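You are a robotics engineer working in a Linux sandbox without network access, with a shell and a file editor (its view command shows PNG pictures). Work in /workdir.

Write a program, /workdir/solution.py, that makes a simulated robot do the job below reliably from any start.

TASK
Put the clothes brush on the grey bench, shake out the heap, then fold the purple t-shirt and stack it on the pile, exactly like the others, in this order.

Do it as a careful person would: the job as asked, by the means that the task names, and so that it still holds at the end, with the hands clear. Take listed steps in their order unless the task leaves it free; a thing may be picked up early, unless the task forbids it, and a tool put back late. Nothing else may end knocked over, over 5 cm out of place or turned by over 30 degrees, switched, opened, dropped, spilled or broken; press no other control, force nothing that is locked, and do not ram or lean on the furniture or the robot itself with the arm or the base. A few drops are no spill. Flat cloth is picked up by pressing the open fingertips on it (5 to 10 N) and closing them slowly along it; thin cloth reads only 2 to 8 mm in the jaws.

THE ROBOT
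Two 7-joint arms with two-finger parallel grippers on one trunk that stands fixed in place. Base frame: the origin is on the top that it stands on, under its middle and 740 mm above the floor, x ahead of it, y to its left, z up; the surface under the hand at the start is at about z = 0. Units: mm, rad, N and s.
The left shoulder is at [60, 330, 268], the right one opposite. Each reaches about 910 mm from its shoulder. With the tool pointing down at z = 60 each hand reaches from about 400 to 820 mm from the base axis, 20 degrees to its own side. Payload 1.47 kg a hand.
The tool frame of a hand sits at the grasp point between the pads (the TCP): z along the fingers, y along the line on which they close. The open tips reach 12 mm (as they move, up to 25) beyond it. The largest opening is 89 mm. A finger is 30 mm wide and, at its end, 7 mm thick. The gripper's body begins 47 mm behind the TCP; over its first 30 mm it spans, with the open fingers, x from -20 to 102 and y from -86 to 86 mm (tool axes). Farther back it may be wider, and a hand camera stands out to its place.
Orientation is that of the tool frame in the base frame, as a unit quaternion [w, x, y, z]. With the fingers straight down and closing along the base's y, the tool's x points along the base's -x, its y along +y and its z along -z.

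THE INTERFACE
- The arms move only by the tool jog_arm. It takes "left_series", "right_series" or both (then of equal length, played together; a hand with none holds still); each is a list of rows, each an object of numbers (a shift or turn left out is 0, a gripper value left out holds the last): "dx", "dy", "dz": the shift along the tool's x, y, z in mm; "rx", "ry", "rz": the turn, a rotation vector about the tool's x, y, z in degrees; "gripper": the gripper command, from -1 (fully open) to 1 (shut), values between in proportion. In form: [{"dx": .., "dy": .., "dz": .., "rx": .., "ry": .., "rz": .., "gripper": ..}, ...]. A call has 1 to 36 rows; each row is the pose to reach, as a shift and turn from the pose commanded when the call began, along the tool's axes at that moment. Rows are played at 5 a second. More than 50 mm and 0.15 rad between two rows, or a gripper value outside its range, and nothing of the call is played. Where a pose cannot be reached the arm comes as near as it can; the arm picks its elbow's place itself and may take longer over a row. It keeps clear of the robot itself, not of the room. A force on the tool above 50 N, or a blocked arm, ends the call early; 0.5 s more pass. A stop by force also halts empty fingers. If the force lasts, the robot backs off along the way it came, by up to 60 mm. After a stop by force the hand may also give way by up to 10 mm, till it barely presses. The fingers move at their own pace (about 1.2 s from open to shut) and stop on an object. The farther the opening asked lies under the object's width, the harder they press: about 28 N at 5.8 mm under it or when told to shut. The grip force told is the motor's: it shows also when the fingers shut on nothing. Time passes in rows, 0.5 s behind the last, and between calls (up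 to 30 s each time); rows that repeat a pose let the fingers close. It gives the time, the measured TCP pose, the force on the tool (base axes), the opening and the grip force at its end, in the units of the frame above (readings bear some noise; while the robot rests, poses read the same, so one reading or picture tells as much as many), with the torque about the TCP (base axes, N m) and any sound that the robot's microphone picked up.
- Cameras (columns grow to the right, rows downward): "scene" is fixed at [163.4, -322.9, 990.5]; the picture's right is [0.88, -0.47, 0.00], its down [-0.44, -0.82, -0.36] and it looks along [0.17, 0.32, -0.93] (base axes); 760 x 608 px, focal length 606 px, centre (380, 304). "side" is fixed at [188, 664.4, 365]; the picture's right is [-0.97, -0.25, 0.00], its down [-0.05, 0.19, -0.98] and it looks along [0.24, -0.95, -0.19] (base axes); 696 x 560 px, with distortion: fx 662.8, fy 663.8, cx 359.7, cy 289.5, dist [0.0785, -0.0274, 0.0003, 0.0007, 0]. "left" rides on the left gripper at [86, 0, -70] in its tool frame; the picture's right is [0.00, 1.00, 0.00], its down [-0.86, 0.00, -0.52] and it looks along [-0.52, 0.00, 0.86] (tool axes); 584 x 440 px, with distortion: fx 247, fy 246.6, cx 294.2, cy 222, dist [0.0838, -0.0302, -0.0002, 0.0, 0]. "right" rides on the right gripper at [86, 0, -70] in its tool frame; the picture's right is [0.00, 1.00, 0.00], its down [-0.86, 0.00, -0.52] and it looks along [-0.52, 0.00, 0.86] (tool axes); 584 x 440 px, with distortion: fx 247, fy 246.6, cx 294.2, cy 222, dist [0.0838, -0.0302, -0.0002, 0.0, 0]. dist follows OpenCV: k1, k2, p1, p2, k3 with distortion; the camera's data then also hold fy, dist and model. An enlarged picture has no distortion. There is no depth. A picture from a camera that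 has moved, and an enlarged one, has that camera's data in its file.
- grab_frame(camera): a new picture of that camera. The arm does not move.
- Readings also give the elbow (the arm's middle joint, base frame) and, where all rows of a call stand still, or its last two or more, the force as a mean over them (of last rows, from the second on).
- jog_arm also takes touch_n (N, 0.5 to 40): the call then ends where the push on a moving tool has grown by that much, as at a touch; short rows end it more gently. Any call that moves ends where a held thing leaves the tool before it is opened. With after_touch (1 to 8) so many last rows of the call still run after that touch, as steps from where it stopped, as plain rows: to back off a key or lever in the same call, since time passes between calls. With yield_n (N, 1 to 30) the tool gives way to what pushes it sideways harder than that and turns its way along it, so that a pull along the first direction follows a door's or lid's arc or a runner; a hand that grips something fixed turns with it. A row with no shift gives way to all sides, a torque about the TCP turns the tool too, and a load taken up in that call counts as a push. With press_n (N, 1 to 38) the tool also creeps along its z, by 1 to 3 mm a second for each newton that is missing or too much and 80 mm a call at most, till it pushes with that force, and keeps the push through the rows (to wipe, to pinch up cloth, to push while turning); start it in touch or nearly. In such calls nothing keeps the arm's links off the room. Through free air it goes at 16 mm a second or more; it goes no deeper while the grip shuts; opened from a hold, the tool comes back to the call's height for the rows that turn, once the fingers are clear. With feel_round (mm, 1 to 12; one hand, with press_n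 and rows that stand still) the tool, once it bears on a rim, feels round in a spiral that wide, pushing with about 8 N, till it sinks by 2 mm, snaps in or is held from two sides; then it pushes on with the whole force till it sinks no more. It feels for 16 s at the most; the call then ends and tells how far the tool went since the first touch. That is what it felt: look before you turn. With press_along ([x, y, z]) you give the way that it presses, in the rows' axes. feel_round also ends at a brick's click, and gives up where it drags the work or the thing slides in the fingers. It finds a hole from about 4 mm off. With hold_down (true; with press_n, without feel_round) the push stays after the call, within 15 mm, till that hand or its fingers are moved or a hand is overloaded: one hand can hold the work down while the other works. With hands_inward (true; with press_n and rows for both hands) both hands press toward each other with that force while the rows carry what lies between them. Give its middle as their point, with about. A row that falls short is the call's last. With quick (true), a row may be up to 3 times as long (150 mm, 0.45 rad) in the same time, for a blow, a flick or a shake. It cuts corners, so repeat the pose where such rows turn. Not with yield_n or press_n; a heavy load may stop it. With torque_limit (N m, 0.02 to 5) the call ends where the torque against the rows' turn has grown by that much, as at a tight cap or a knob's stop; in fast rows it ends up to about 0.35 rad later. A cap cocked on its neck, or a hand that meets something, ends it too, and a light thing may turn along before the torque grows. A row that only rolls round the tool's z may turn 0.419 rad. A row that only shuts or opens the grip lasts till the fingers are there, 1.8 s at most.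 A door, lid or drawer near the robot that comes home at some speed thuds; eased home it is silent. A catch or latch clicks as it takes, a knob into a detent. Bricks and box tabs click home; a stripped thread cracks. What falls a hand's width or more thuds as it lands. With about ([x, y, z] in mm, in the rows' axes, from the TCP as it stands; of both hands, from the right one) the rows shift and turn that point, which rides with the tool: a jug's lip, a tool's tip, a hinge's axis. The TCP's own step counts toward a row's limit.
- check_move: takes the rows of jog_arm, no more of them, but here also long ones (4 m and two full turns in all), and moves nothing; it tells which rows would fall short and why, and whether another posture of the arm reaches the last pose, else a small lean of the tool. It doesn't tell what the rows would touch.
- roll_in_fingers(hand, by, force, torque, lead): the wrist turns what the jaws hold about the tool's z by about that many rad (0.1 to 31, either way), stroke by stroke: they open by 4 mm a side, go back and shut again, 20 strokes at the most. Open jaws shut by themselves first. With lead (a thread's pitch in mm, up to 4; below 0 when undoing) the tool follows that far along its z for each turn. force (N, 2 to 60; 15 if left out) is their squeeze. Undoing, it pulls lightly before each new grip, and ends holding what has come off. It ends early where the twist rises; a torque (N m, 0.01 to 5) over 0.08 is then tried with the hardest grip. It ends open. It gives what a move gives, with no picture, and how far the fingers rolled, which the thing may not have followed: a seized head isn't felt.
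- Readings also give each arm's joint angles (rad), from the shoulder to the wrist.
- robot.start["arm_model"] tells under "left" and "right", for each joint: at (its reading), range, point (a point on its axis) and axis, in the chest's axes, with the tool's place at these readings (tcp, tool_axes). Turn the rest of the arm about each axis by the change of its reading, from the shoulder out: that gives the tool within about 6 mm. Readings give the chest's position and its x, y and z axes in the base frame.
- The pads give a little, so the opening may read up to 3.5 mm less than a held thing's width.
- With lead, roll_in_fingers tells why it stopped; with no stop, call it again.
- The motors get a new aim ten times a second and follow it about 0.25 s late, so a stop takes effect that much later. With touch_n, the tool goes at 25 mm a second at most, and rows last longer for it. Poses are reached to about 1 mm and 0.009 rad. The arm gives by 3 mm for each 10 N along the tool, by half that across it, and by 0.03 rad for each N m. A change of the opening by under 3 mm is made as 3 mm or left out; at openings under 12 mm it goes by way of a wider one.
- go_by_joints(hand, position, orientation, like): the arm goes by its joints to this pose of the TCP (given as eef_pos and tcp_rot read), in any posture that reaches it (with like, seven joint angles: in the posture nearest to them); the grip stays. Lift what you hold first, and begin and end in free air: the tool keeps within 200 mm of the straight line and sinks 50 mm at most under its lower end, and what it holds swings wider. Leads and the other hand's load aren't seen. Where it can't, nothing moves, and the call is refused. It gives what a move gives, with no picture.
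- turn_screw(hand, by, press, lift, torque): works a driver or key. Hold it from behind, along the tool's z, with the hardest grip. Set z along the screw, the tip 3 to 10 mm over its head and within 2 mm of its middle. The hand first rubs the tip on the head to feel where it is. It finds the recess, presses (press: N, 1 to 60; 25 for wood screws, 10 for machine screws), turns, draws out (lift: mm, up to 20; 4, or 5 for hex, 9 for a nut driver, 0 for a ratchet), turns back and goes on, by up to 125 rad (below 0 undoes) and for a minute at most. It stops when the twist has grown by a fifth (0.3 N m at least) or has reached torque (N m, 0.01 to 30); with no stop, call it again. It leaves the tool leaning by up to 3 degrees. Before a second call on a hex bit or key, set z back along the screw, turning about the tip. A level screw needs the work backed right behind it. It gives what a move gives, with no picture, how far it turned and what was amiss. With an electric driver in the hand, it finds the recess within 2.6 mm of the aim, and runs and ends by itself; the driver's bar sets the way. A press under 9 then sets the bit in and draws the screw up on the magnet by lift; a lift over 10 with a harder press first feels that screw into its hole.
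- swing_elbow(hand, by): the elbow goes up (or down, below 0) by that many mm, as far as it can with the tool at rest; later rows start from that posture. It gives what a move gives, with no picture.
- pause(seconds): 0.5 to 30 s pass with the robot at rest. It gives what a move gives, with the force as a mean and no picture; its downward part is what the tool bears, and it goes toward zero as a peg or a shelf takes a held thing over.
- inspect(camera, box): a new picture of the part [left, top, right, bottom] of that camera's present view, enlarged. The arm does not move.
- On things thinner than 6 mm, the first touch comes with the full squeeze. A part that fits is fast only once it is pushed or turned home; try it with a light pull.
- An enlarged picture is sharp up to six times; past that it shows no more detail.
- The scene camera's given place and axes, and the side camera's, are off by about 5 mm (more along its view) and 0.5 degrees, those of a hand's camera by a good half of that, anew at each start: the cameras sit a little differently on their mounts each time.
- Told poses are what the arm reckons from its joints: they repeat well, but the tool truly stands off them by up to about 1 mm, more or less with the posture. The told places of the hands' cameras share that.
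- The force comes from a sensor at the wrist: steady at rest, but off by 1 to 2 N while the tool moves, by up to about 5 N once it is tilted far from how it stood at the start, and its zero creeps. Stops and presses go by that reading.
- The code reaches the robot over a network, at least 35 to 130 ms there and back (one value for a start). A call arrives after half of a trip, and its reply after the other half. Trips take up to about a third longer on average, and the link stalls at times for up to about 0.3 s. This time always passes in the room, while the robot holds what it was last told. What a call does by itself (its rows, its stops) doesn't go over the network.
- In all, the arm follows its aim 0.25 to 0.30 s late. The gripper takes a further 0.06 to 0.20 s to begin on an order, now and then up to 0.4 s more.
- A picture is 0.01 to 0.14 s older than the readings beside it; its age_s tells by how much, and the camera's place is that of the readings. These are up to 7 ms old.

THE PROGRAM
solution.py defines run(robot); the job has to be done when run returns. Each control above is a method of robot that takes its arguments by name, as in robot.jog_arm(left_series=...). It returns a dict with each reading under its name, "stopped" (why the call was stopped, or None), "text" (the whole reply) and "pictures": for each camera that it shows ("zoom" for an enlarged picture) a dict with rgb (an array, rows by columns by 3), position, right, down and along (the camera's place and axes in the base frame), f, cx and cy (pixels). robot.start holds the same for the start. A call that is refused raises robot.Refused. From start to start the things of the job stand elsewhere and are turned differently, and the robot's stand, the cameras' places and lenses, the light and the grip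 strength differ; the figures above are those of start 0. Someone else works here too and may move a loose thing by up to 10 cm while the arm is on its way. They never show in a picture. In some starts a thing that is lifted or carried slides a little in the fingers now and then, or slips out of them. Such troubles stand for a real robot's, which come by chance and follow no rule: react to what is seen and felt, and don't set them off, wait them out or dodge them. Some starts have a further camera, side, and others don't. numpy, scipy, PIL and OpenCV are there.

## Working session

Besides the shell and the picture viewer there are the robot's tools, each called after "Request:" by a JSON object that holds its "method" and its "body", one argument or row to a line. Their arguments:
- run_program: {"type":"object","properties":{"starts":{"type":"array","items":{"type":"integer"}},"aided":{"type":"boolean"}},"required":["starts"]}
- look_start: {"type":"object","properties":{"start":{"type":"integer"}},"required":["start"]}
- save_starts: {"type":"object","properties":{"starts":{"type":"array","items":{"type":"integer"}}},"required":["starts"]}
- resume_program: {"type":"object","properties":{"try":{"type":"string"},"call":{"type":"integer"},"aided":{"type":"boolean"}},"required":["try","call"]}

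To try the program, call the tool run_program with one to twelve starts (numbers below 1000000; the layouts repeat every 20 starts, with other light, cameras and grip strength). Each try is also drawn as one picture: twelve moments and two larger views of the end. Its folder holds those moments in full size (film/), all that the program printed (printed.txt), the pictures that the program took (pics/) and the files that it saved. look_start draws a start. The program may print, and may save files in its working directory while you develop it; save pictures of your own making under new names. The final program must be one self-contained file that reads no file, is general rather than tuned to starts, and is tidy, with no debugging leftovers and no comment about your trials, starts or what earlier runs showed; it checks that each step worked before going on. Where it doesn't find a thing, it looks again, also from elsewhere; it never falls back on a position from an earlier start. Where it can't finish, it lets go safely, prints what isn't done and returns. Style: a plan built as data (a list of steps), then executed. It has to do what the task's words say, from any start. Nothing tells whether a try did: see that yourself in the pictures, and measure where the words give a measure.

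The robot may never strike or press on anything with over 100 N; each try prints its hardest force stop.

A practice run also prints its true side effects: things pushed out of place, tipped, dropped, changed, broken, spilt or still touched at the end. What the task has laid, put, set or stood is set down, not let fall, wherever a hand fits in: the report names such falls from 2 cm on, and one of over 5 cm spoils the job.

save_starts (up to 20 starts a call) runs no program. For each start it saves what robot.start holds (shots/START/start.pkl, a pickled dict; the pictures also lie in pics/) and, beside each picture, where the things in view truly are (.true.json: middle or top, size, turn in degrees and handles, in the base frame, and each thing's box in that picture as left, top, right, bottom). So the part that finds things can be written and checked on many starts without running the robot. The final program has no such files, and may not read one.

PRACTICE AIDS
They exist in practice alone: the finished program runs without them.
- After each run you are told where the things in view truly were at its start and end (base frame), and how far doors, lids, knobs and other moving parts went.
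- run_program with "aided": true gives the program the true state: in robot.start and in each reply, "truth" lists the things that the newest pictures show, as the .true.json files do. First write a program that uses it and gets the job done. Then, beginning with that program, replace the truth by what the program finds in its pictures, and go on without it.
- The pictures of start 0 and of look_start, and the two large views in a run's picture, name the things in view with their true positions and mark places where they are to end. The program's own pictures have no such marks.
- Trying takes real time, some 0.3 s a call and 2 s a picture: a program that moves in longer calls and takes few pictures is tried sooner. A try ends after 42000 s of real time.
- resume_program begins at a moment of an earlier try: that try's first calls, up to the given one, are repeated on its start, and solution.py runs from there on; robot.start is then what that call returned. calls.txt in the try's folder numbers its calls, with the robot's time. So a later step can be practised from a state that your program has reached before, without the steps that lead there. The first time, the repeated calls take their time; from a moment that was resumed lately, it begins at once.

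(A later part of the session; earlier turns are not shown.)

```bash
cd /workdir && ls && ls dev sim && wc -l dev/p*.py dev/dbg.py
```

```text
__pycache__
dev
dev_013
dev_v1
pics
runs
shots
sim
solution.py
start0
tab.py
dev:
crop.py
dbg.py
dm.py
e1.py
e2.py
e3.py
e4.py
e5.py
e6.py
e7.py
e8.py
ed.py
geo.py
hit.py
ikfit.py
kin.py
lib0.py
load.py
mk.sh
mont.py
p1.py
p2.py
p3.py
p4.py

sim:
cloth.py
dry.sh
film.py
film3.py
heap0_23.npy
heap10_23.npy
heap11_23.npy
heap12_23.npy
heap13_23.npy
heap14_23.npy
heap15_23.npy
heap16_23.npy
heap17_23.npy
heap18_23.npy
heap19_23.npy
heap1_23.npy
heap2_23.npy
heap3_23.npy
heap4_23.npy
heap5_23.npy
heap6_23.npy
heap7_23.npy
heap8_23.npy
heap9_23.npy
jit.py
lab.py
lg.sh
mock.py
par.sh
x1.py
x2.py
x3.py
x4.py
x5.py
x6.py
x7.py
x8.py
  369 dev/p1.py
  183 dev/p2.py
  239 dev/p3.py
  661 dev/p4.py
  107 dev/dbg.py
 1559 total
```

```bash
cd /workdir && cat dev/p1.py
```

```text
"""Put the clothes brush on the bench, shake out the purple t-shirt, fold it and stack it on the pile.

All lengths are mm and all angles degrees, in the robot's base frame.
"""
import contextlib
import itertools
import math
import re
from dataclasses import dataclass

import cv2
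import numpy as np
from scipy.spatial import cKDTree
from scipy.spatial.transform import Rotation, Slerp


class Trouble(Exception):
    """A step did not work."""


# ---------------------------------------------------------------- plane geometry

def direction(angle):
    return np.stack([np.cos(np.radians(angle)), np.sin(np.radians(angle))], axis=-1)


def bearing(vector):
    vector = np.asarray(vector)
    return np.degrees(np.arctan2(vector[..., 1], vector[..., 0]))


def length(vector):
    return np.linalg.norm(vector, axis=-1)


def wrap(angle, about=0.0, period=360.0):
    return about + (angle - about + period / 2) % period - period / 2


def turned(points, angle):
    c, s = direction(angle)
    return np.asarray(points) @ np.array([[c, s], [-s, c]])


@dataclass
class Box:
    """A rectangle seen from above; size[0] is measured along its angle."""
    middle: np.ndarray
    size: tuple
    angle: float

    def at(self, along, across=0.0):
        return self.middle + turned([along, across], self.angle)

    def local(self, points):
        return turned(np.asarray(points) - self.middle, -self.angle)

    def corners(self):
        return np.array([self.at(a * self.size[0] / 2, b * self.size[1] / 2)
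                         for a, b in ((1, 1), (1, -1), (-1, -1), (-1, 1))])

    def distance(self, points):
        """How far points lie outside the rectangle; below zero inside it."""
        beyond = np.abs(self.local(points)) - np.array(self.size) / 2
        return length(np.maximum(beyond, 0)) + np.minimum(beyond.max(axis=-1), 0)


# ---------------------------------------------------------------- the arms and the room
# A pose is [x, y, z, heading, lean, tilt, slant, opening] of the point between the fingertips. The
# heading is the side on which the hand camera stands, so the jaws close across it. The lean tips the
# fingers away from the shoulder, which lengthens the reach and draws the camera back from the wall.
# The tilt tips them toward the heading. The slant tips them to its left, and so lowers the right one.

HANDS = ("left", "right")
SIDE = {"left": 1, "right": -1}
SHOULDER = {hand: np.array([60.0, 330.0 * SIDE[hand], 268.0]) for hand in HANDS}
FOOT_RADIUS, FOOT_HEIGHT = 72.0, 330.0
TIP = 22.0                      # fingertips beyond the TCP
FINGER = 7.0                    # thick, at its end
FINGER_REACH = ([15, 30, 45, 60, 75, 89], [24.7, 24.6, 23.1, 20.6, 16.9, 12.0])     # opening, tips beyond the TCP
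WIDE_OPEN = 89.0
UPRIGHT = {"tilt": 0, "slant": 0}
WRIST_BACK, WRIST_IN, WRIST_REACH = 269.0, 76.0, (185.0, 632.0)
UPPER_ARM, FOREARM, ELBOW_ROOM = 298.0, 351.0, 140.0
ROLL_RANGE = 150.0              # heading to either side of the arm's own direction
HULL = np.array([               # balls around the hand: tool x, y, z from the fingertips, and radius
    [0, 0, -20, 18], [0, 58, -85, 30], [0, -58, -85, 30], [92, 0, -95, 36], [0, 0, -160, 52], [0, 0, -285, 62]])
FINGERS_DOWN = Rotation.from_euler("x", 180, degrees=True)
BENCH_SIZE = (780.0, 1380.0)
SHELF_DEPTH, SHELF_HEIGHT = 315.0, 690.0
FAST, STEADY, SLOW = 110.0, 48.0, 25.0      # mm a row
JAW_STEP = 11.0                             # mm of opening a row


def outward(hand, position):
    return bearing(np.asarray(position)[..., :2] - SHOULDER[hand][:2])


def orientation(hand, poses):
    out = outward(hand, poses)
    angles = np.stack([out, -poses[..., 4], poses[..., 3] - out], axis=-1)
    return Rotation.from_euler("ZYZ", angles, degrees=True) * FINGERS_DOWN * tipped(poses[..., 5:7])


def tipped(tilt_and_slant):
    return Rotation.from_euler("XY", np.asarray(tilt_and_slant)[..., ::-1], degrees=True)


def heading_along(hand, position, axis):
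    """Of the two headings along an axis, the one that rolls the wrist less."""
    return float(wrap(axis, outward(hand, position) + 10, 180))


@dataclass
class Room:
    """The edges of the bench. Walls stand behind it and to its right, and a shelf hangs over it."""
    near: float
    back: float
    right: float
    left: float

    def beyond(self, places):
        """How far places lie off the bench."""
        x, y = places[..., 0], places[..., 1]
        return np.maximum.reduce([self.near - x, x - self.back, self.right - y, y - self.left])

    def leeway(self, hand):
        """How far an elbow may stray to the side."""
        return min(150, SHOULDER[hand][1] - self.right - 135)

    def margins(self, hand, poses):
        """What is left of the arm's reach and of its distance from the room: as it folds up, and as it stretches out."""
        turns = orientation(hand, poses)
        flange = poses[:, :3] - SHOULDER[hand] - turns.apply([0, 0, WRIST_BACK])
        fingers, out = turns.apply([0, 0, 1]), flange[:, :2] / length(flange[:, :2])[:, None]
        ahead = length(flange[:, :2]) + WRIST_IN * fingers[:, 2]
        up = flange[:, 2] - WRIST_IN * (fingers[:, :2] * out).sum(axis=1)
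        stretch = np.hypot(ahead, up)
        bend = np.arccos(np.clip((stretch ** 2 + UPPER_ARM ** 2 - FOREARM ** 2) / (2 * stretch * UPPER_ARM), -1, 1))
        elbow_y = SHOULDER[hand][1] + UPPER_ARM * np.cos(np.arctan2(up, ahead) + bend) * out[:, 1]
        x, y, z = (poses[:, :3, None] + turns.as_matrix() @ HULL[:, :3].T).transpose(1, 0, 2)
        shelf = np.maximum(self.back - SHELF_DEPTH - x, SHELF_HEIGHT - z)
        other_foot = np.sqrt((x - SHOULDER[hand][0]) ** 2 + (y + SHOULDER[hand][1]) ** 2 + np.maximum(z - FOOT_HEIGHT, 0) ** 2)
        clear = np.minimum.reduce([self.back - 8 - x, y - self.right - 8, shelf, other_foot - FOOT_RADIUS]) - HULL[:, 3]
        return (np.minimum(stretch - WRIST_REACH[0], elbow_y - self.right - ELBOW_ROOM),
                np.minimum(WRIST_REACH[1] - stretch, clear.min(axis=1)))

    def lean(self, hand, poses):
        """For each pose the lean nearest to its own that fits, and the margin there."""
        poses = np.atleast_2d(np.asarray(poses, float))
        changes = np.array(sorted(range(-30, 91, 2), key=abs), float)
        trial = np.repeat(poses, len(changes), axis=0)
        trial[:, 4] = np.clip(trial[:, 4] + np.tile(changes, len(poses)), -20, 90)
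        folding, stretching = (margin.reshape(len(poses), -1) for margin in self.margins(hand, trial))
        margin = np.minimum(folding, stretching)
        margin[np.outer(np.where(folding[:, 0] < 0, 1, -1), changes) > 0] = -math.inf
        best = np.arange(len(poses)), np.argmax(np.minimum(margin, 0), axis=1)
        return trial[:, 4].reshape(margin.shape)[best], margin[best]

    def strain(self, hand, place, heading, z=5.0):
        """How awkward it is to set both fingertips down at a place; infinite where they can't be."""
        lean, margin = (value[0] for value in self.lean(hand, [*place, z, heading, 0, 0, 0]))
        roll = wrap(heading - outward(hand, place))
        slant = abs(lean * math.sin(math.radians(roll)))
        crowded = length(place) < 130 or min(length(place - SHOULDER[other][:2]) for other in HANDS) < 160
        if margin < 0 or crowded or lean > 44 or slant > 9 or abs(roll) > ROLL_RANGE:
            return math.inf
        return abs(lean) + 2 * slant


def round_the_shoulder(hand, poses):
    """A straight run of poses, bent outward where it cuts close to the arm's own shoulder."""
    offsets = poses[:, :2] - SHOULDER[hand][:2]
    radii = length(offsets)
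    least = np.minimum(np.linspace(radii[0], radii[-1], len(poses)), 330)
    poses[:, :2] += offsets * np.maximum(least / radii - 1, 0)[:, None]
    return poses


def changed(values, names, change):
    """A copy of a vector with the named entries of a waypoint put in."""
    values = values.copy()
    for name, index in names.items():
        if name in change:
            values[index] = change[name]
    return values


class Arms:
    """Moves the hands through waypoints. A waypoint is a dict of the values that change."""
    POSE = {"place": slice(0, 2), "z": 2, "heading": 3, "lean": 4, "tilt": 5, "slant": 6, "opening": 7}
    BAR = {"place": slice(0, 2), "z": slice(2, 4), "angle": 4, "width": 5, "slant": 6, "opening": 7}

    def __init__(self, robot):
        self.robot = robot
        self.now = robot.start
        self.room = None
        self.opening = dict.fromkeys(HANDS, WIDE_OPEN)
        self.tilt_and_slant = dict.fromkeys(HANDS, (0.0, 0.0))
        self.holding = set()

    def tcp(self, hand):
        w, x, y, z = self.now[hand + "_tcp_rot"]
        return np.array(self.now[hand + "_eef_pos"], float), Rotation.from_quat([x, y, z, w])

    def gap(self, hand):
        return self.now[hand + "_finger_gap"]

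    def pose(self, hand):
        position, turn = self.tcp(hand)
        tip = position + turn.apply([0, 0, TIP])
        turn = turn * tipped(self.tilt_and_slant[hand]).inv()
        fingers, out = turn.apply([0, 0, 1]), outward(hand, tip)
        lean = math.degrees(math.atan2(fingers[:2] @ direction(out), -fingers[2]))
        upright = Rotation.from_euler("YZ", [lean, -out], degrees=True) * turn
        heading = out + bearing(upright.apply([1, 0, 0]))
        return np.array([*tip, heading, lean, *self.tilt_and_slant[hand], self.opening[hand]])

    def bar(self):
        """Both hands as the ends of a bar: middle, both heights, angle from right to left, width, slant, opening."""
        left, right = self.pose("left"), self.pose("right")
        span = left[:3] - right[:3]
        return np.array([*(left[:2] + right[:2]) / 2, left[2], right[2], wrap(bearing(span), 90), length(span), *left[6:]])

    def unwind(self, hand, position, turn):
        """Go to a pose of the TCP with the elbow up and the wrist in the middle of its range."""
        out = outward(hand, position - turn.apply([0, 0, 247]))
        roll = wrap(bearing(turn.apply([0, 1, 0])) + 90 - out)
        self.now = self.robot.go_by_joints(
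            hand=hand, position=position.tolist(), orientation=np.roll(turn.as_quat(), 1).tolist(),
            like=[-SIDE[hand] * math.radians(out), -0.2, 0, 1.9, 0, 1.4, SIDE[hand] * math.radians(roll)])

    def keep_elbow_up(self, hand):
        """The elbow creeps sideways from move to move, and would meet the wall or the other arm in the end."""
        position, turn = self.tcp(hand)
        out = outward(hand, position - turn.apply([0, 0, 247]))
        aside = abs((self.now[hand + "_elbow"] - SHOULDER[hand])[:2] @ direction(out + 90))
        wound = abs(math.degrees(self.now[hand + "_joint angles"][0]) + SIDE[hand] * out)
        with contextlib.suppress(self.robot.Refused):
            if aside > 95 and hand in self.holding:
                self.now = self.robot.swing_elbow(hand=hand, by=200)
            elif (aside > 0.45 * self.room.leeway(hand) or wound > 50) and position[2] > 120 and turn.apply([0, 0, 1])[2] < -0.72:
                self.unwind(hand, position, turn)

    def move(self, paths, speed=FAST, **options):
        """Play a list of waypoints for each hand named in paths."""
        here = {hand: self.pose(hand) for hand in paths}
        legs = []
        for step in itertools.zip_longest(*paths.values(), fillvalue={}):
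            goal = {hand: changed(here[hand], self.POSE, {"lean": 0, **change}) for hand, change in zip(paths, step)}
            for hand, pose in goal.items():
                pose[3] = wrap(pose[3], outward(hand, pose))
            legs.append(({hand: round_the_shoulder(hand, np.linspace(here[hand], goal[hand], 24)) for hand in paths},
                         min(change.get("speed", speed) for change in step)))
            here = goal
        return self.play(legs, **options)

    def carry(self, path, speed=STEADY, **options):
        """Play waypoints of the bar between the hands; the hands turn with it."""
        first = here = self.bar()
        start = {hand: self.pose(hand) for hand in HANDS}
        legs = []
        for change in path:
            goal = changed(here, self.BAR, change)
            bars = np.linspace(here, goal, 24)
            level = np.sqrt(np.maximum(bars[:, 5] ** 2 - (bars[:, 2] - bars[:, 3]) ** 2, 1))
            half = direction(bars[:, 4]) * level[:, None] / 2
            leg = {}
            for index, hand in enumerate(HANDS):
                place = bars[:, :2] + SIDE[hand] * half
                heading = start[hand][3] + bars[:, 4] - first[4]
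                out = outward(hand, place - WRIST_BACK * np.sin(np.radians(bars[:, 6:7])) * direction(heading + 90))
                lean_and_tilt = np.linspace([0, 0] if legs else start[hand][4:6], 0, len(bars))
                leg[hand] = np.column_stack([place, bars[:, 2 + index], np.clip(heading, out - ROLL_RANGE, out + ROLL_RANGE),
                                             lean_and_tilt, bars[:, 6:]])
            legs.append((leg, change.get("speed", speed)))
            here = goal
        return self.play(legs, **options)

    def rows(self, legs):
        """Cut legs, each a dense run of poses with a speed, into rows of TCP position, turn and opening."""
        last = {hand: (*self.tcp(hand), self.opening[hand]) for hand in legs[0][0]}
        rows = []
        for leg, speed in legs:
            tracks, cost = {}, 1e-4
            for hand, poses in leg.items():
                poses = poses.copy()
                poses[:, 4] = self.room.lean(hand, poses)[0]
                turns = Rotation.concatenate([last[hand][1], orientation(hand, poses[1:])])
                positions = np.vstack([last[hand][0], poses[1:, :3] - turns[1:].apply([0, 0, TIP])])
                swing = (turns[:-1].inv() * turns[1:]).magnitude() / (0.3 if speed > STEADY else 0.135)
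                cost = np.maximum(cost, np.maximum(length(np.diff(positions, axis=0)) / speed, swing))
                tracks[hand] = positions, turns, last[hand][2], poses[-1, 7]
            spent = np.concatenate([[0], np.cumsum(cost)])
            count = math.ceil(max(spent[-1], *(abs(goal - start) / JAW_STEP - 0.5 for *_, start, goal in tracks.values())))
            for number, mark in enumerate(np.linspace(0, spent[-1], count + 1)[1:], 1):
                for hand, (positions, turns, start, goal) in tracks.items():
                    done = JAW_STEP * (number + 0.5) >= abs(goal - start)
                    last[hand] = (np.array([np.interp(mark, spent, axis) for axis in positions.T]), Slerp(spent, turns)(mark),
                                  goal if done else start + math.copysign(JAW_STEP * (number + 0.2), goal - start))
                rows.append(dict(last))
        return rows

    def send(self, rows, options):
        series = {}
        for hand in rows[0]:
            origin, turn = self.tcp(hand)
            series[hand + "_series"] = [
                dict(zip(("dx", "dy", "dz", "rx", "ry", "rz", "gripper"),
                         map(float, [*turn.inv().apply(position - origin), *(turn.inv() * goal).as_rotvec(degrees=True),
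                                     1 - 2 * opening / WIDE_OPEN])))
                for position, goal, opening in (row[hand] for row in rows)]
        self.now = self.robot.jog_arm(**series, **options)

    def play(self, legs, **options):
        """Run the legs and check the outcome. Returns whether a wanted touch ended them early."""
        rows = self.rows(legs)
        if max(speed for _, speed in legs) > STEADY:
            options["quick"] = True
        for hand, (_, _, opening) in rows[-1].items():
            self.opening[hand], self.tilt_and_slant[hand] = opening, legs[-1][0][hand][-1, 5:7]
            if opening > 0:
                self.holding.discard(hand)
        for _ in range(len(rows) // 35 + 14):
            count = self.one_call(rows)
            self.send(rows[:count], options)
            why = self.now["stopped"]
            if any(self.gap(hand) < 0.8 for hand in self.holding):
                raise Trouble("what was held slipped out of the fingers")
            if why and "left the tool" not in why:
                if "touch_n" in options:
                    return True
                raise Trouble(f"the arm was stopped: {why}")
            if "press_n" in options:
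                return False
            rows = self.left_over(rows, count, bool(why))
            for hand in legs[0][0]:
                self.keep_elbow_up(hand)
            if not rows:
                return False
        raise Trouble("a hand does not get to its place")

    def one_call(self, rows):
        """How many rows to play at once: a wide sweep is broken up, to see to the elbows on the way."""
        sweeps = 0
        for hand in rows[0]:
            positions, turns, _ = zip((*self.tcp(hand), 0), *(row[hand] for row in rows))
            turns = Rotation.concatenate(turns)
            out = np.unwrap(outward(hand, positions - turns.apply([0, 0, 247])), period=360)
            roll = np.unwrap(bearing(turns.apply([0, 1, 0])), period=360) - out
            sideways = np.degrees((turns.apply([0, 0, 1])[:, :2] * direction(out + 90)).sum(axis=1))
            change = np.abs(out - out[0]) + np.abs(roll - roll[0]) / 2 + np.abs(sideways - sideways[0]) / 2
            sweeps = np.maximum(sweeps, change / self.room.leeway(hand))
        return min(36, len(rows) if sweeps.max() < 0.5 else max(2, int(np.argmax(sweeps > 0.33))))

    def left_over(self, rows, count, stopped):
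        """The rows still to be played after a call. If one fell short, those after it are shifted by as much."""
        offsets = np.array([[self.tcp(hand)[0] - row[hand][0] for hand in row] for row in rows[:count]])
        away = length(offsets).max(axis=1)
        short = [int(re.findall(r"\d+", note)[0]) for name, note in self.now.items() if "out of reach" in name]
        if stopped:
            return rows[int(np.argmin(away)):]
        if not short:
            return rows[count - 1:] if len(rows) > count else []
        index = min(short) - 1
        if away[index] > 40:
            raise Trouble("a hand does not get to its place")
        return [{hand: (position + offset, turn, opening) for (hand, (position, turn, opening)), offset in zip(row.items(), offsets[index])}
                for row in rows[index + 1:]]
```

```bash
cd /workdir && sed -n 1,330p dev/p4.py
```

```text
# ---------------------------------------------------------------- the job

BRUSH_SIZE, BRUSH_HEIGHT = (122.0, 42.0), 30.0
TRAY_SIZE, TRAY_HEIGHT = (310.0, 230.0), 50.0
PILE_SEEN, PILE_HEIGHT = (340.0, 276.0), 44.0       # the pile's top, short of the collar's points
PACKET = (362.0, 284.0)                             # the folded shirt
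PINCH_OPENING = 60.0
PLEAT = 20.0                    # a fold comes to lie so far beyond the fingertips that laid it
HANG_X = 235.0                  # the shirt hangs clear of the arms' feet here
COLLAR_Y = 260.0                # the right hand still reaches the collar here
SCOOP = dict(hem_bite=38.0, hem_thick=7.0, hem_slant=9.0, bite=42.0, thick=13.0, slant=24.0, force=4.0, inset=30.0, short=17.0, arc=145.0,
             end_slant=5.0, grip=12.0, touch=-200.0, finish=125.0, start_slant=40.0, crowd=115.0, sag=0.0)


class Job:
    def __init__(self, robot):
        self.robot = robot
        self.arms = Arms(robot)
        self.room = self.pile = self.lane = self.hem_y = None
        self.tray_place = self.tray_home = None
        self.hold = self.fit = self.corner = self.seen = self.strip = self.packet = None
        self.face_up = False        # known from an earlier sight of the print, which a flap may hide

    # ------------------------------------------------------------ looking

    def picture(self, hand):
        """A picture by a hand's camera, with points along the links that may stand in its way."""
        reply = self.robot.grab_frame(camera=hand)
        links = []
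        for arm in HANDS:
            position, turn = self.arms.tcp(arm)
            joints = [SHOULDER[arm] * [1, 1, 0], SHOULDER[arm], self.arms.now[arm + "_elbow"], position - turn.apply([0, 0, 247])]
            for start, end in itertools.pairwise(joints + [position] * (arm != hand)):
                links += list(np.linspace(start, end, 8))
        return {**reply["pictures"][hand], "links": links}

    def look(self, places, z=340.0, heading=None):
        """Pictures from above a place for each hand named."""
        paths = {}
        for hand, place in places.items():
            facing = outward(hand, place) if heading is None else heading
            offset = place - 84 * direction(facing) - SHOULDER[hand][:2]
            place = SHOULDER[hand][:2] + np.clip(length(offset) + 34, 340, 700) * direction(bearing(offset))
            paths[hand] = [{"z": max(self.arms.pose(hand)[2], min(z, 200))},
                           {"place": place, "z": z, "heading": facing, "lean": 22, **UPRIGHT, "opening": WIDE_OPEN}]
        self.arms.move(paths)
        return [self.picture(hand) for hand in places]

    def rest(self, *hands):
        """Move hands up and aside, out of the other one's way."""
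        places = {"left": np.array([270.0, 590.0]), "right": np.array([300.0, max(-560.0, self.room.right + 160)])}
        self.arms.move({hand: [{"z": max(self.arms.pose(hand)[2], 160)},
                               {"place": places[hand], "z": 310, "heading": outward(hand, places[hand]), **UPRIGHT, "opening": WIDE_OPEN}]
                        for hand in hands})

    def work_with(self, hand):
        self.rest(*(other for other in HANDS if other != hand))
        return hand

    def find(self, what, hand, near, size, heights, tolerance=28):
        """Find a thing by its colour and size, from above a place and else from around it."""
        for shift in ((0, 0), (20, 20), (-70, 70), (70, -70), (0, 150)):
            pictures = self.look({hand: near + shift})
            for top, lies_there in heights:
                view = View(pictures, top - 2, self.room)
                box = find_box(view, what, size, tolerance)
                if box and lies_there(box.middle):
                    return box, top
            near = patch_middle(view, what, near) if size[1] > 100 else near
        raise Trouble(f"the {what} is not in sight")

    def on_pile(self, place):
        return self.pile.distance(place) < 0

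    def floor(self, place):
        return PILE_HEIGHT * self.on_pile(place)

    def see_shirt(self, z=5.0, heaped=False):
        """Look over the whole lane with both hands; again from elsewhere if a part was hidden."""
        middle, pictures = np.array([self.room.back - 220, self.hem_y + 335]), []
        for shift, apart in (([0, 0], 190), ([-130, 0], 260), ([-60, -260], 190)):
            pictures += self.look({hand: middle + shift + [0, SIDE[hand] * apart] for hand in HANDS}, heading=0)
            if heaped and len(pictures) < 4:
                continue
            view = View(pictures, z, self.room, carve=heaped)
            if area(opened(view.mask("shirt"), 20)) > 15000 and Shirt(view).hidden < 60:
                break
        return Shirt(view)

    def find_pile(self, near):
        top, _ = self.find("pile", self.work_with("right"), near, PILE_SEEN, [(PILE_HEIGHT, lambda _: True)])
        self.pile = Box(top.middle, PACKET, top.angle)

    def survey(self):
        for hand in sorted(HANDS, key=lambda hand: -SIDE[hand] * self.arms.pose(hand)[1]):
            pose = np.array([415, 20 + 350 * SIDE[hand], 375, 0, 24, 0, 0.0])
            self.arms.unwind(hand, pose[:3], orientation(hand, pose))
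        pictures = [self.picture(hand) for hand in HANDS]
        self.room = self.arms.room = find_room(View(pictures, 0.0, None))
        view = View(pictures, 0.0, self.room)
        ends = {"pile": self.room.right + 350, "tray": self.room.left - 200}
        rough = {what: patch_middle(view, what, np.array([self.room.back - 350, y])) for what, y in ends.items()}
        self.find_pile(rough["pile"])
        self.tray_place = rough["tray"]
        self.lane = (self.pile.corners()[:, 1].max() + 10, self.room.left - 5)
        self.hem_y = max(self.lane[0] + 22, min(-130, self.room.left - 650))

    # ------------------------------------------------------------ the brush and the tray

    def grasp(self, hand, place, heading, z, opening, width):
        """Take a rigid thing from above."""
        self.arms.move({hand: [{"place": place, "z": max(z + 130, 220), "heading": heading, **UPRIGHT, "opening": opening},
                               {"z": z + 45, "speed": STEADY}]}, speed=STEADY)
        if not self.arms.move({hand: [{"z": z}]}, speed=5, touch_n=6):
            self.arms.move({hand: [{"opening": 0}, {}, {}]}, speed=SLOW)
            if width[0] < self.arms.gap(hand) < width[1]:
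                self.arms.holding.add(hand)
                return
        self.arms.move({hand: [{"opening": opening}, {}, {"z": z + 120}]}, speed=STEADY)
        raise Trouble("the fingers did not close on the thing")

    def set_down(self, hand, z, opening):
        """Lower what the hand holds till it stands, at about z, and let go."""
        self.arms.move({hand: [{"z": min(z + 18, self.arms.pose(hand)[2])}]}, speed=SLOW)
        self.arms.move({hand: [{"z": max(z - 20, 3)}]}, speed=3, touch_n=2)
        self.arms.move({hand: [{"opening": opening}, {}, {}, {"z": z + 110}]}, speed=SLOW)

    def find_brush(self, near):
        return self.find("brush", "right", near, BRUSH_SIZE,
                         [(PILE_HEIGHT + BRUSH_HEIGHT, self.on_pile), (BRUSH_HEIGHT, lambda _: True)], tolerance=22)

    def free_place(self):
        """A clear place for the brush, right of the pile, and its heading there."""
        view = View(self.look({"right": np.array([self.room.back - 230, max(self.pile.middle[1] - 230, self.room.right + 140)])}), 0.0, self.room)
        bare = opened(view.mask("bench"), 6)
        clearance = depth_map(closed(bare, 10) & (MAP[..., 0] < self.room.back) & (self.pile.distance(MAP) > 20))
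        options = []
        for x, y, axis in itertools.product(np.arange(250, self.room.back - 90, 15),
                                            np.arange(self.room.right + 60, self.pile.middle[1] - 120, 15), (0, 45, 90, 135)):
            place = np.array([x, y])
            room = value_at(clearance, place + np.outer([-45, 0, 45], direction(axis))).min()
            options.append((min(room, 75) - self.pile.distance(place) / 10, room, place, heading_along("right", place, axis)))
        for _, room, place, heading in sorted(options, key=lambda option: -option[0]):
            if room > 40 and self.room.strain("right", place, heading) == 0:
                return place, heading
        raise Trouble("the bench has no free place for the brush")

    def put_brush_on_bench(self):
        place, heading = self.free_place()
        brush, top = self.find_brush(self.pile.at(0, 70))
        z = top - BRUSH_HEIGHT + 6
        self.grasp("right", brush.middle, heading_along("right", brush.middle, brush.angle), z, 80, (26, 50))
        self.arms.move({"right": [{"z": PILE_HEIGHT + 24}, {"place": place, "heading": heading}]}, speed=SLOW)
        self.set_down("right", 6, 66)
        brush, top = self.find_brush(place)
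        if top > BRUSH_HEIGHT or brush.middle[1] > self.pile.middle[1] or self.pile.distance(brush.corners()).min() < 5:
            raise Trouble("the brush does not lie clear of the pile")

    def parking_side(self):
        return 1 if self.room.left > 660 else -1

    def find_tray(self):
        hand = self.work_with("left" if self.tray_place[1] > -100 else "right")
        tray, _ = self.find("tray", hand, self.tray_place, TRAY_SIZE,
                            [(PILE_HEIGHT + TRAY_HEIGHT, self.on_pile), (TRAY_HEIGHT, lambda _: True)])
        return Box(tray.middle, TRAY_SIZE, wrap(tray.angle, 45 * self.parking_side(), 180))

    def tray_grip(self, tray, goal):
        """The strain, the hand, the wall and the turn for carrying the tray by the middle of a long wall."""
        options = []
        for hand, side, half_turn in itertools.product(HANDS, (1, -1), (0, 180)):
            wall = side * (TRAY_SIZE[1] / 2 - 4)
            strain = sum(self.room.strain(hand, box.at(0, wall), box.angle + half_turn, z=60) for box in (tray, goal))
            options.append((strain - SIDE[hand] * side + half_turn / 90, hand, wall, half_turn))
        return min(options)

    def carry_tray(self, tray, goal):
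        """The way leads round the foot of the arm that carries, and high over the shirt."""
        _, hand, wall, half_turn = self.tray_grip(tray, goal)
        foot, path = SHOULDER[self.work_with(hand)][:2], []
        ends = [(outward(hand, box.middle), length(box.middle - foot), box.angle, 230 if box.middle[0] > 280 else 120) for box in (tray, goal)]
        for around, radius, angle, z in np.linspace(*ends, 7):
            middle = np.clip(foot + radius * direction(around), [-200, self.room.right + 210], [self.room.back - 210, 1000])
            path.append({"place": Box(middle, TRAY_SIZE, angle).at(0, wall), "z": z, "heading": angle + half_turn})
        path[0]["place"], path[-1]["place"] = tray.at(0, wall), goal.at(0, wall)
        self.grasp(hand, path[0]["place"], path[0]["heading"], self.floor(tray.middle) + 16, 45, (0.8, 8))
        self.arms.move({hand: [{"z": self.floor(tray.middle) + 50, "speed": SLOW}, *path]}, speed=40)
        self.set_down(hand, self.floor(goal.middle) + 16, 45)
        self.tray_place = goal.middle

    def bring_tray(self, tray, goal, relay):
        """Move the tray till it stands at the goal; by way of a relay place if no hand reaches both."""
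        for _ in range(4):
            if length(tray.middle - goal.middle) < 20 and abs(tray.angle - goal.angle) < 10:
                return
            stops = [stop for stop in (goal, relay) if self.tray_grip(tray, stop)[0] < math.inf]
            if not stops:
                break
            self.carry_tray(tray, stops[0])
            tray = self.find_tray()
        raise Trouble("the tray does not get to its place")

    def park_tray(self):
        """The shirt needs the tray's place too, so the tray waits beside the foot of an arm."""
        tray, side = self.find_tray(), self.parking_side()
        self.tray_home = self.tray_home or tray
        wall = np.array([[TRAY_SIZE[1] / 2, 590 * side + along] for along in np.linspace(-155, 155, 12)])
        x = next((x for x in np.arange(30.0, -10.0, -5.0) if self.pile.distance(wall + [x, 0]).min() > 45), -10.0)
        self.bring_tray(tray, Box(np.array([x, 590.0 * side]), TRAY_SIZE, 90.0 * side), Box(self.pile.at(0, 10), TRAY_SIZE, self.pile.angle))

    def return_tray(self):
        relay = Box(np.array([self.room.back - 330, max(self.lane[0] + 170, 0)]), TRAY_SIZE, 0.0)
        self.bring_tray(self.find_tray(), self.tray_home, relay)

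    # ------------------------------------------------------------ handling cloth

    def easiest(self, hand, place, axis, freedom=90):
        """The strain and heading of the best pinch at a place, with the jaws closing about across an axis."""
        options = []
        for off in sorted(range(-freedom, freedom + 1, 15), key=abs):
            heading = heading_along(hand, place, axis + off)
            options.append((self.room.strain(hand, place, heading) + abs(off) / 3, heading))
        return min(options)

    def pinch(self, spots, top=5.0):
        """Press the open fingertips on the cloth and close them along it. spots: hand -> (place, heading)."""
        if any(self.room.strain(hand, *spot) == math.inf for hand, spot in spots.items()):
            raise Trouble("the place to pinch is out of reach")
        self.arms.move({hand: [{"place": place, "z": top + 130, "heading": heading, **UPRIGHT, "opening": PINCH_OPENING}]
                        for hand, (place, heading) in spots.items()})
        self.arms.move(dict.fromkeys(spots, [{"z": top + 4}]), speed=STEADY)
        self.arms.move({hand: [{}, {"opening": 0}, {}] for hand in spots}, speed=STEADY, press_n=6)
        self.check_caught(spots)

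    def check_caught(self, hands):
        if min(map(self.arms.gap, hands)) < 1.2:
            raise Trouble("the fingers caught no cloth")
        self.arms.holding |= set(hands)

    def scoop_path(self, hand, place, inward, bite, thickness, steepest):
        """The inner finger rests on the cloth at a place, while the outer one slides up to it along the bench."""
        gaps = np.arange(min(bite + 20, 86), 15.0, -6.0)
        slant = np.minimum(np.arcsin(thickness / (gaps + FINGER)), math.radians(steepest))
        beyond = np.interp(gaps, *FINGER_REACH) - TIP
        back = gaps / 2 * np.cos(slant) + beyond * np.sin(slant)
        z = (gaps / 2 + FINGER) * np.sin(slant) + beyond * np.cos(slant)
        heading = wrap(inward - 90, 0, 180)
        for tilt in sorted(range(-24, 25, 2), key=abs):
            poses = np.column_stack([place - np.outer(back, direction(inward)), z + abs(tilt) / 4, np.tile([heading, 0, tilt], (len(gaps), 1)),
                                     np.sign(wrap(inward - heading)) * np.degrees(slant), gaps])
            if np.min(self.room.margins(hand, poses)) >= 0:
                return [{name: pose[index] for name, index in Arms.POSE.items()} for pose in poses]
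        raise Trouble("the place to scoop is out of reach")

    def scoop(self, spots, *how):
        """Take all the layers at an end of the folded shirt; a pinch from above would get only the top ones."""
        paths = {hand: self.scoop_path(hand, place, *how) for hand, place in spots.items()}
        self.arms.move({hand: [{**path[0], "z": 135}] for hand, path in paths.items()})
        self.arms.move({hand: [{"z": path[0]["z"] + 6}] for hand, path in paths.items()}, speed=STEADY)
        self.arms.move({hand: [{}] * 5 for hand in paths}, speed=STEADY, press_n=SCOOP["force"])
        for hand, path in paths.items():
            offset = self.arms.pose(hand)[2] - path[0]["z"]
            for waypoint in path:
                waypoint["z"] += min(offset, 1.5)
        self.arms.move({hand: [*path[1:], {"opening": 0, "z": path[-1]["z"] + 2}, {}, {}] for hand, path in paths.items()}, speed=STEADY)
        self.check_caught(spots)

    def lay(self, start, end, slope_from, low, width=None):
        """Let what hangs from the bar come down at 45 degrees between two places, and let go of it."""
        run = length(end - start)
        slope = min(run, slope_from - low)
        width = width or self.arms.bar()[5]
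        self.arms.carry([{"place": start, "z": slope_from},
                         {"place": start + (end - start) * slope / run, "z": slope_from - slope},
                         {"place": end, "z": low, "width": width, "speed": SLOW}, {},
                         {"opening": 36}, {}, {"z": low + 90}])

    @staticmethod
    def smoothing_release(place, z, toward):
        """Waypoints that open the hands and stroke the end of the cloth over as they leave."""
        return [{"place": place, "z": z, "speed": SLOW}, {}, {"opening": 30}, {},
                {"place": place + 25 * direction(toward), "z": z + 22, "speed": SLOW}, {"z": z + 100, "slant": 0}]

    def note_hold(self, middle, width, trail, slack=0.0):
        trail = np.array([trail, 0.0])
        self.face_up = False
        self.hold = Hold(middle - slack * trail + np.outer([1, -1], [0, width / 2]), trail, slack)

    # ------------------------------------------------------------ shaking out

    def pinch_edge(self, angles):
        """Take the shirt by the most pointed bit of its edge, in one of some directions. Returns whether it is a corner."""
        shirt = self.see_shirt(z=10, heaped=True)
        options = []
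        for angle in angles:
            tip, inward, bulk = shirt.tip(direction(angle))
            strain, heading = self.easiest("left", tip + 28 * direction(inward), inward)
            options.append((bulk / 100 + strain / 2 + 40 * (abs(self.pile.distance(tip)) < 70), angle, tip, inward, heading, bulk))
        _, _, tip, inward, heading, bulk = min(options)
        self.rest("right")
        try:
            self.pinch({"left": (tip + 28 * direction(inward), heading)}, top=self.floor(tip) + 10)
        except Trouble:
            self.arms.move({"left": [{"z": 150, "opening": PINCH_OPENING}]})
            self.pinch({"left": (tip + 70 * direction(inward), heading)}, top=self.floor(tip) + 15)
            return False
        return bulk < 3600 and area(shirt.mask) > 110000

    def shake_and_trail(self, high, low):
        """Shake the shirt in the left hand, and lower it along the bench, so that its lowest end lies apart."""
        start = np.array([min(270.0, self.room.back - 410), max(self.lane[0] + 110, -150.0)])
        end = np.array([370.0, min(start[1] + high - low, self.room.left - 150)])
        half_way = np.array([start[0], (start[1] + end[1]) / 2])
        up, down = {"z": high}, {"z": high - 110}
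        self.arms.move({"left": [{"place": start + [20, 60], "z": 500, "heading": outward("left", start)}, {"place": start, **up},
                                 down, down, up, up, down, down, up, up, up, {"z": high - 40, "speed": 55},
                                 {"place": half_way, "z": (high + low) / 2 - 30, "speed": 55},
                                 {"place": end, "z": low, "heading": outward("left", end), "speed": 55}]})
        return start, end

    def pinch_tail(self, start, end):
        """Take the end of the trailed shirt with the right hand, if it hung at full length."""
        view = View(self.look({"right": np.minimum(start + 0.3 * (end - start), [400, 130])}, z=280, heading=0), 6.0, self.room)
        if area(opened(view.mask("shirt"), 20)) < 15000:
            return False
        tip, inward, _ = Shirt(view).tip(direction(bearing(start - end)))
        place = tip + 26 * direction(inward)
        strain, heading = self.easiest("right", place, inward)
```

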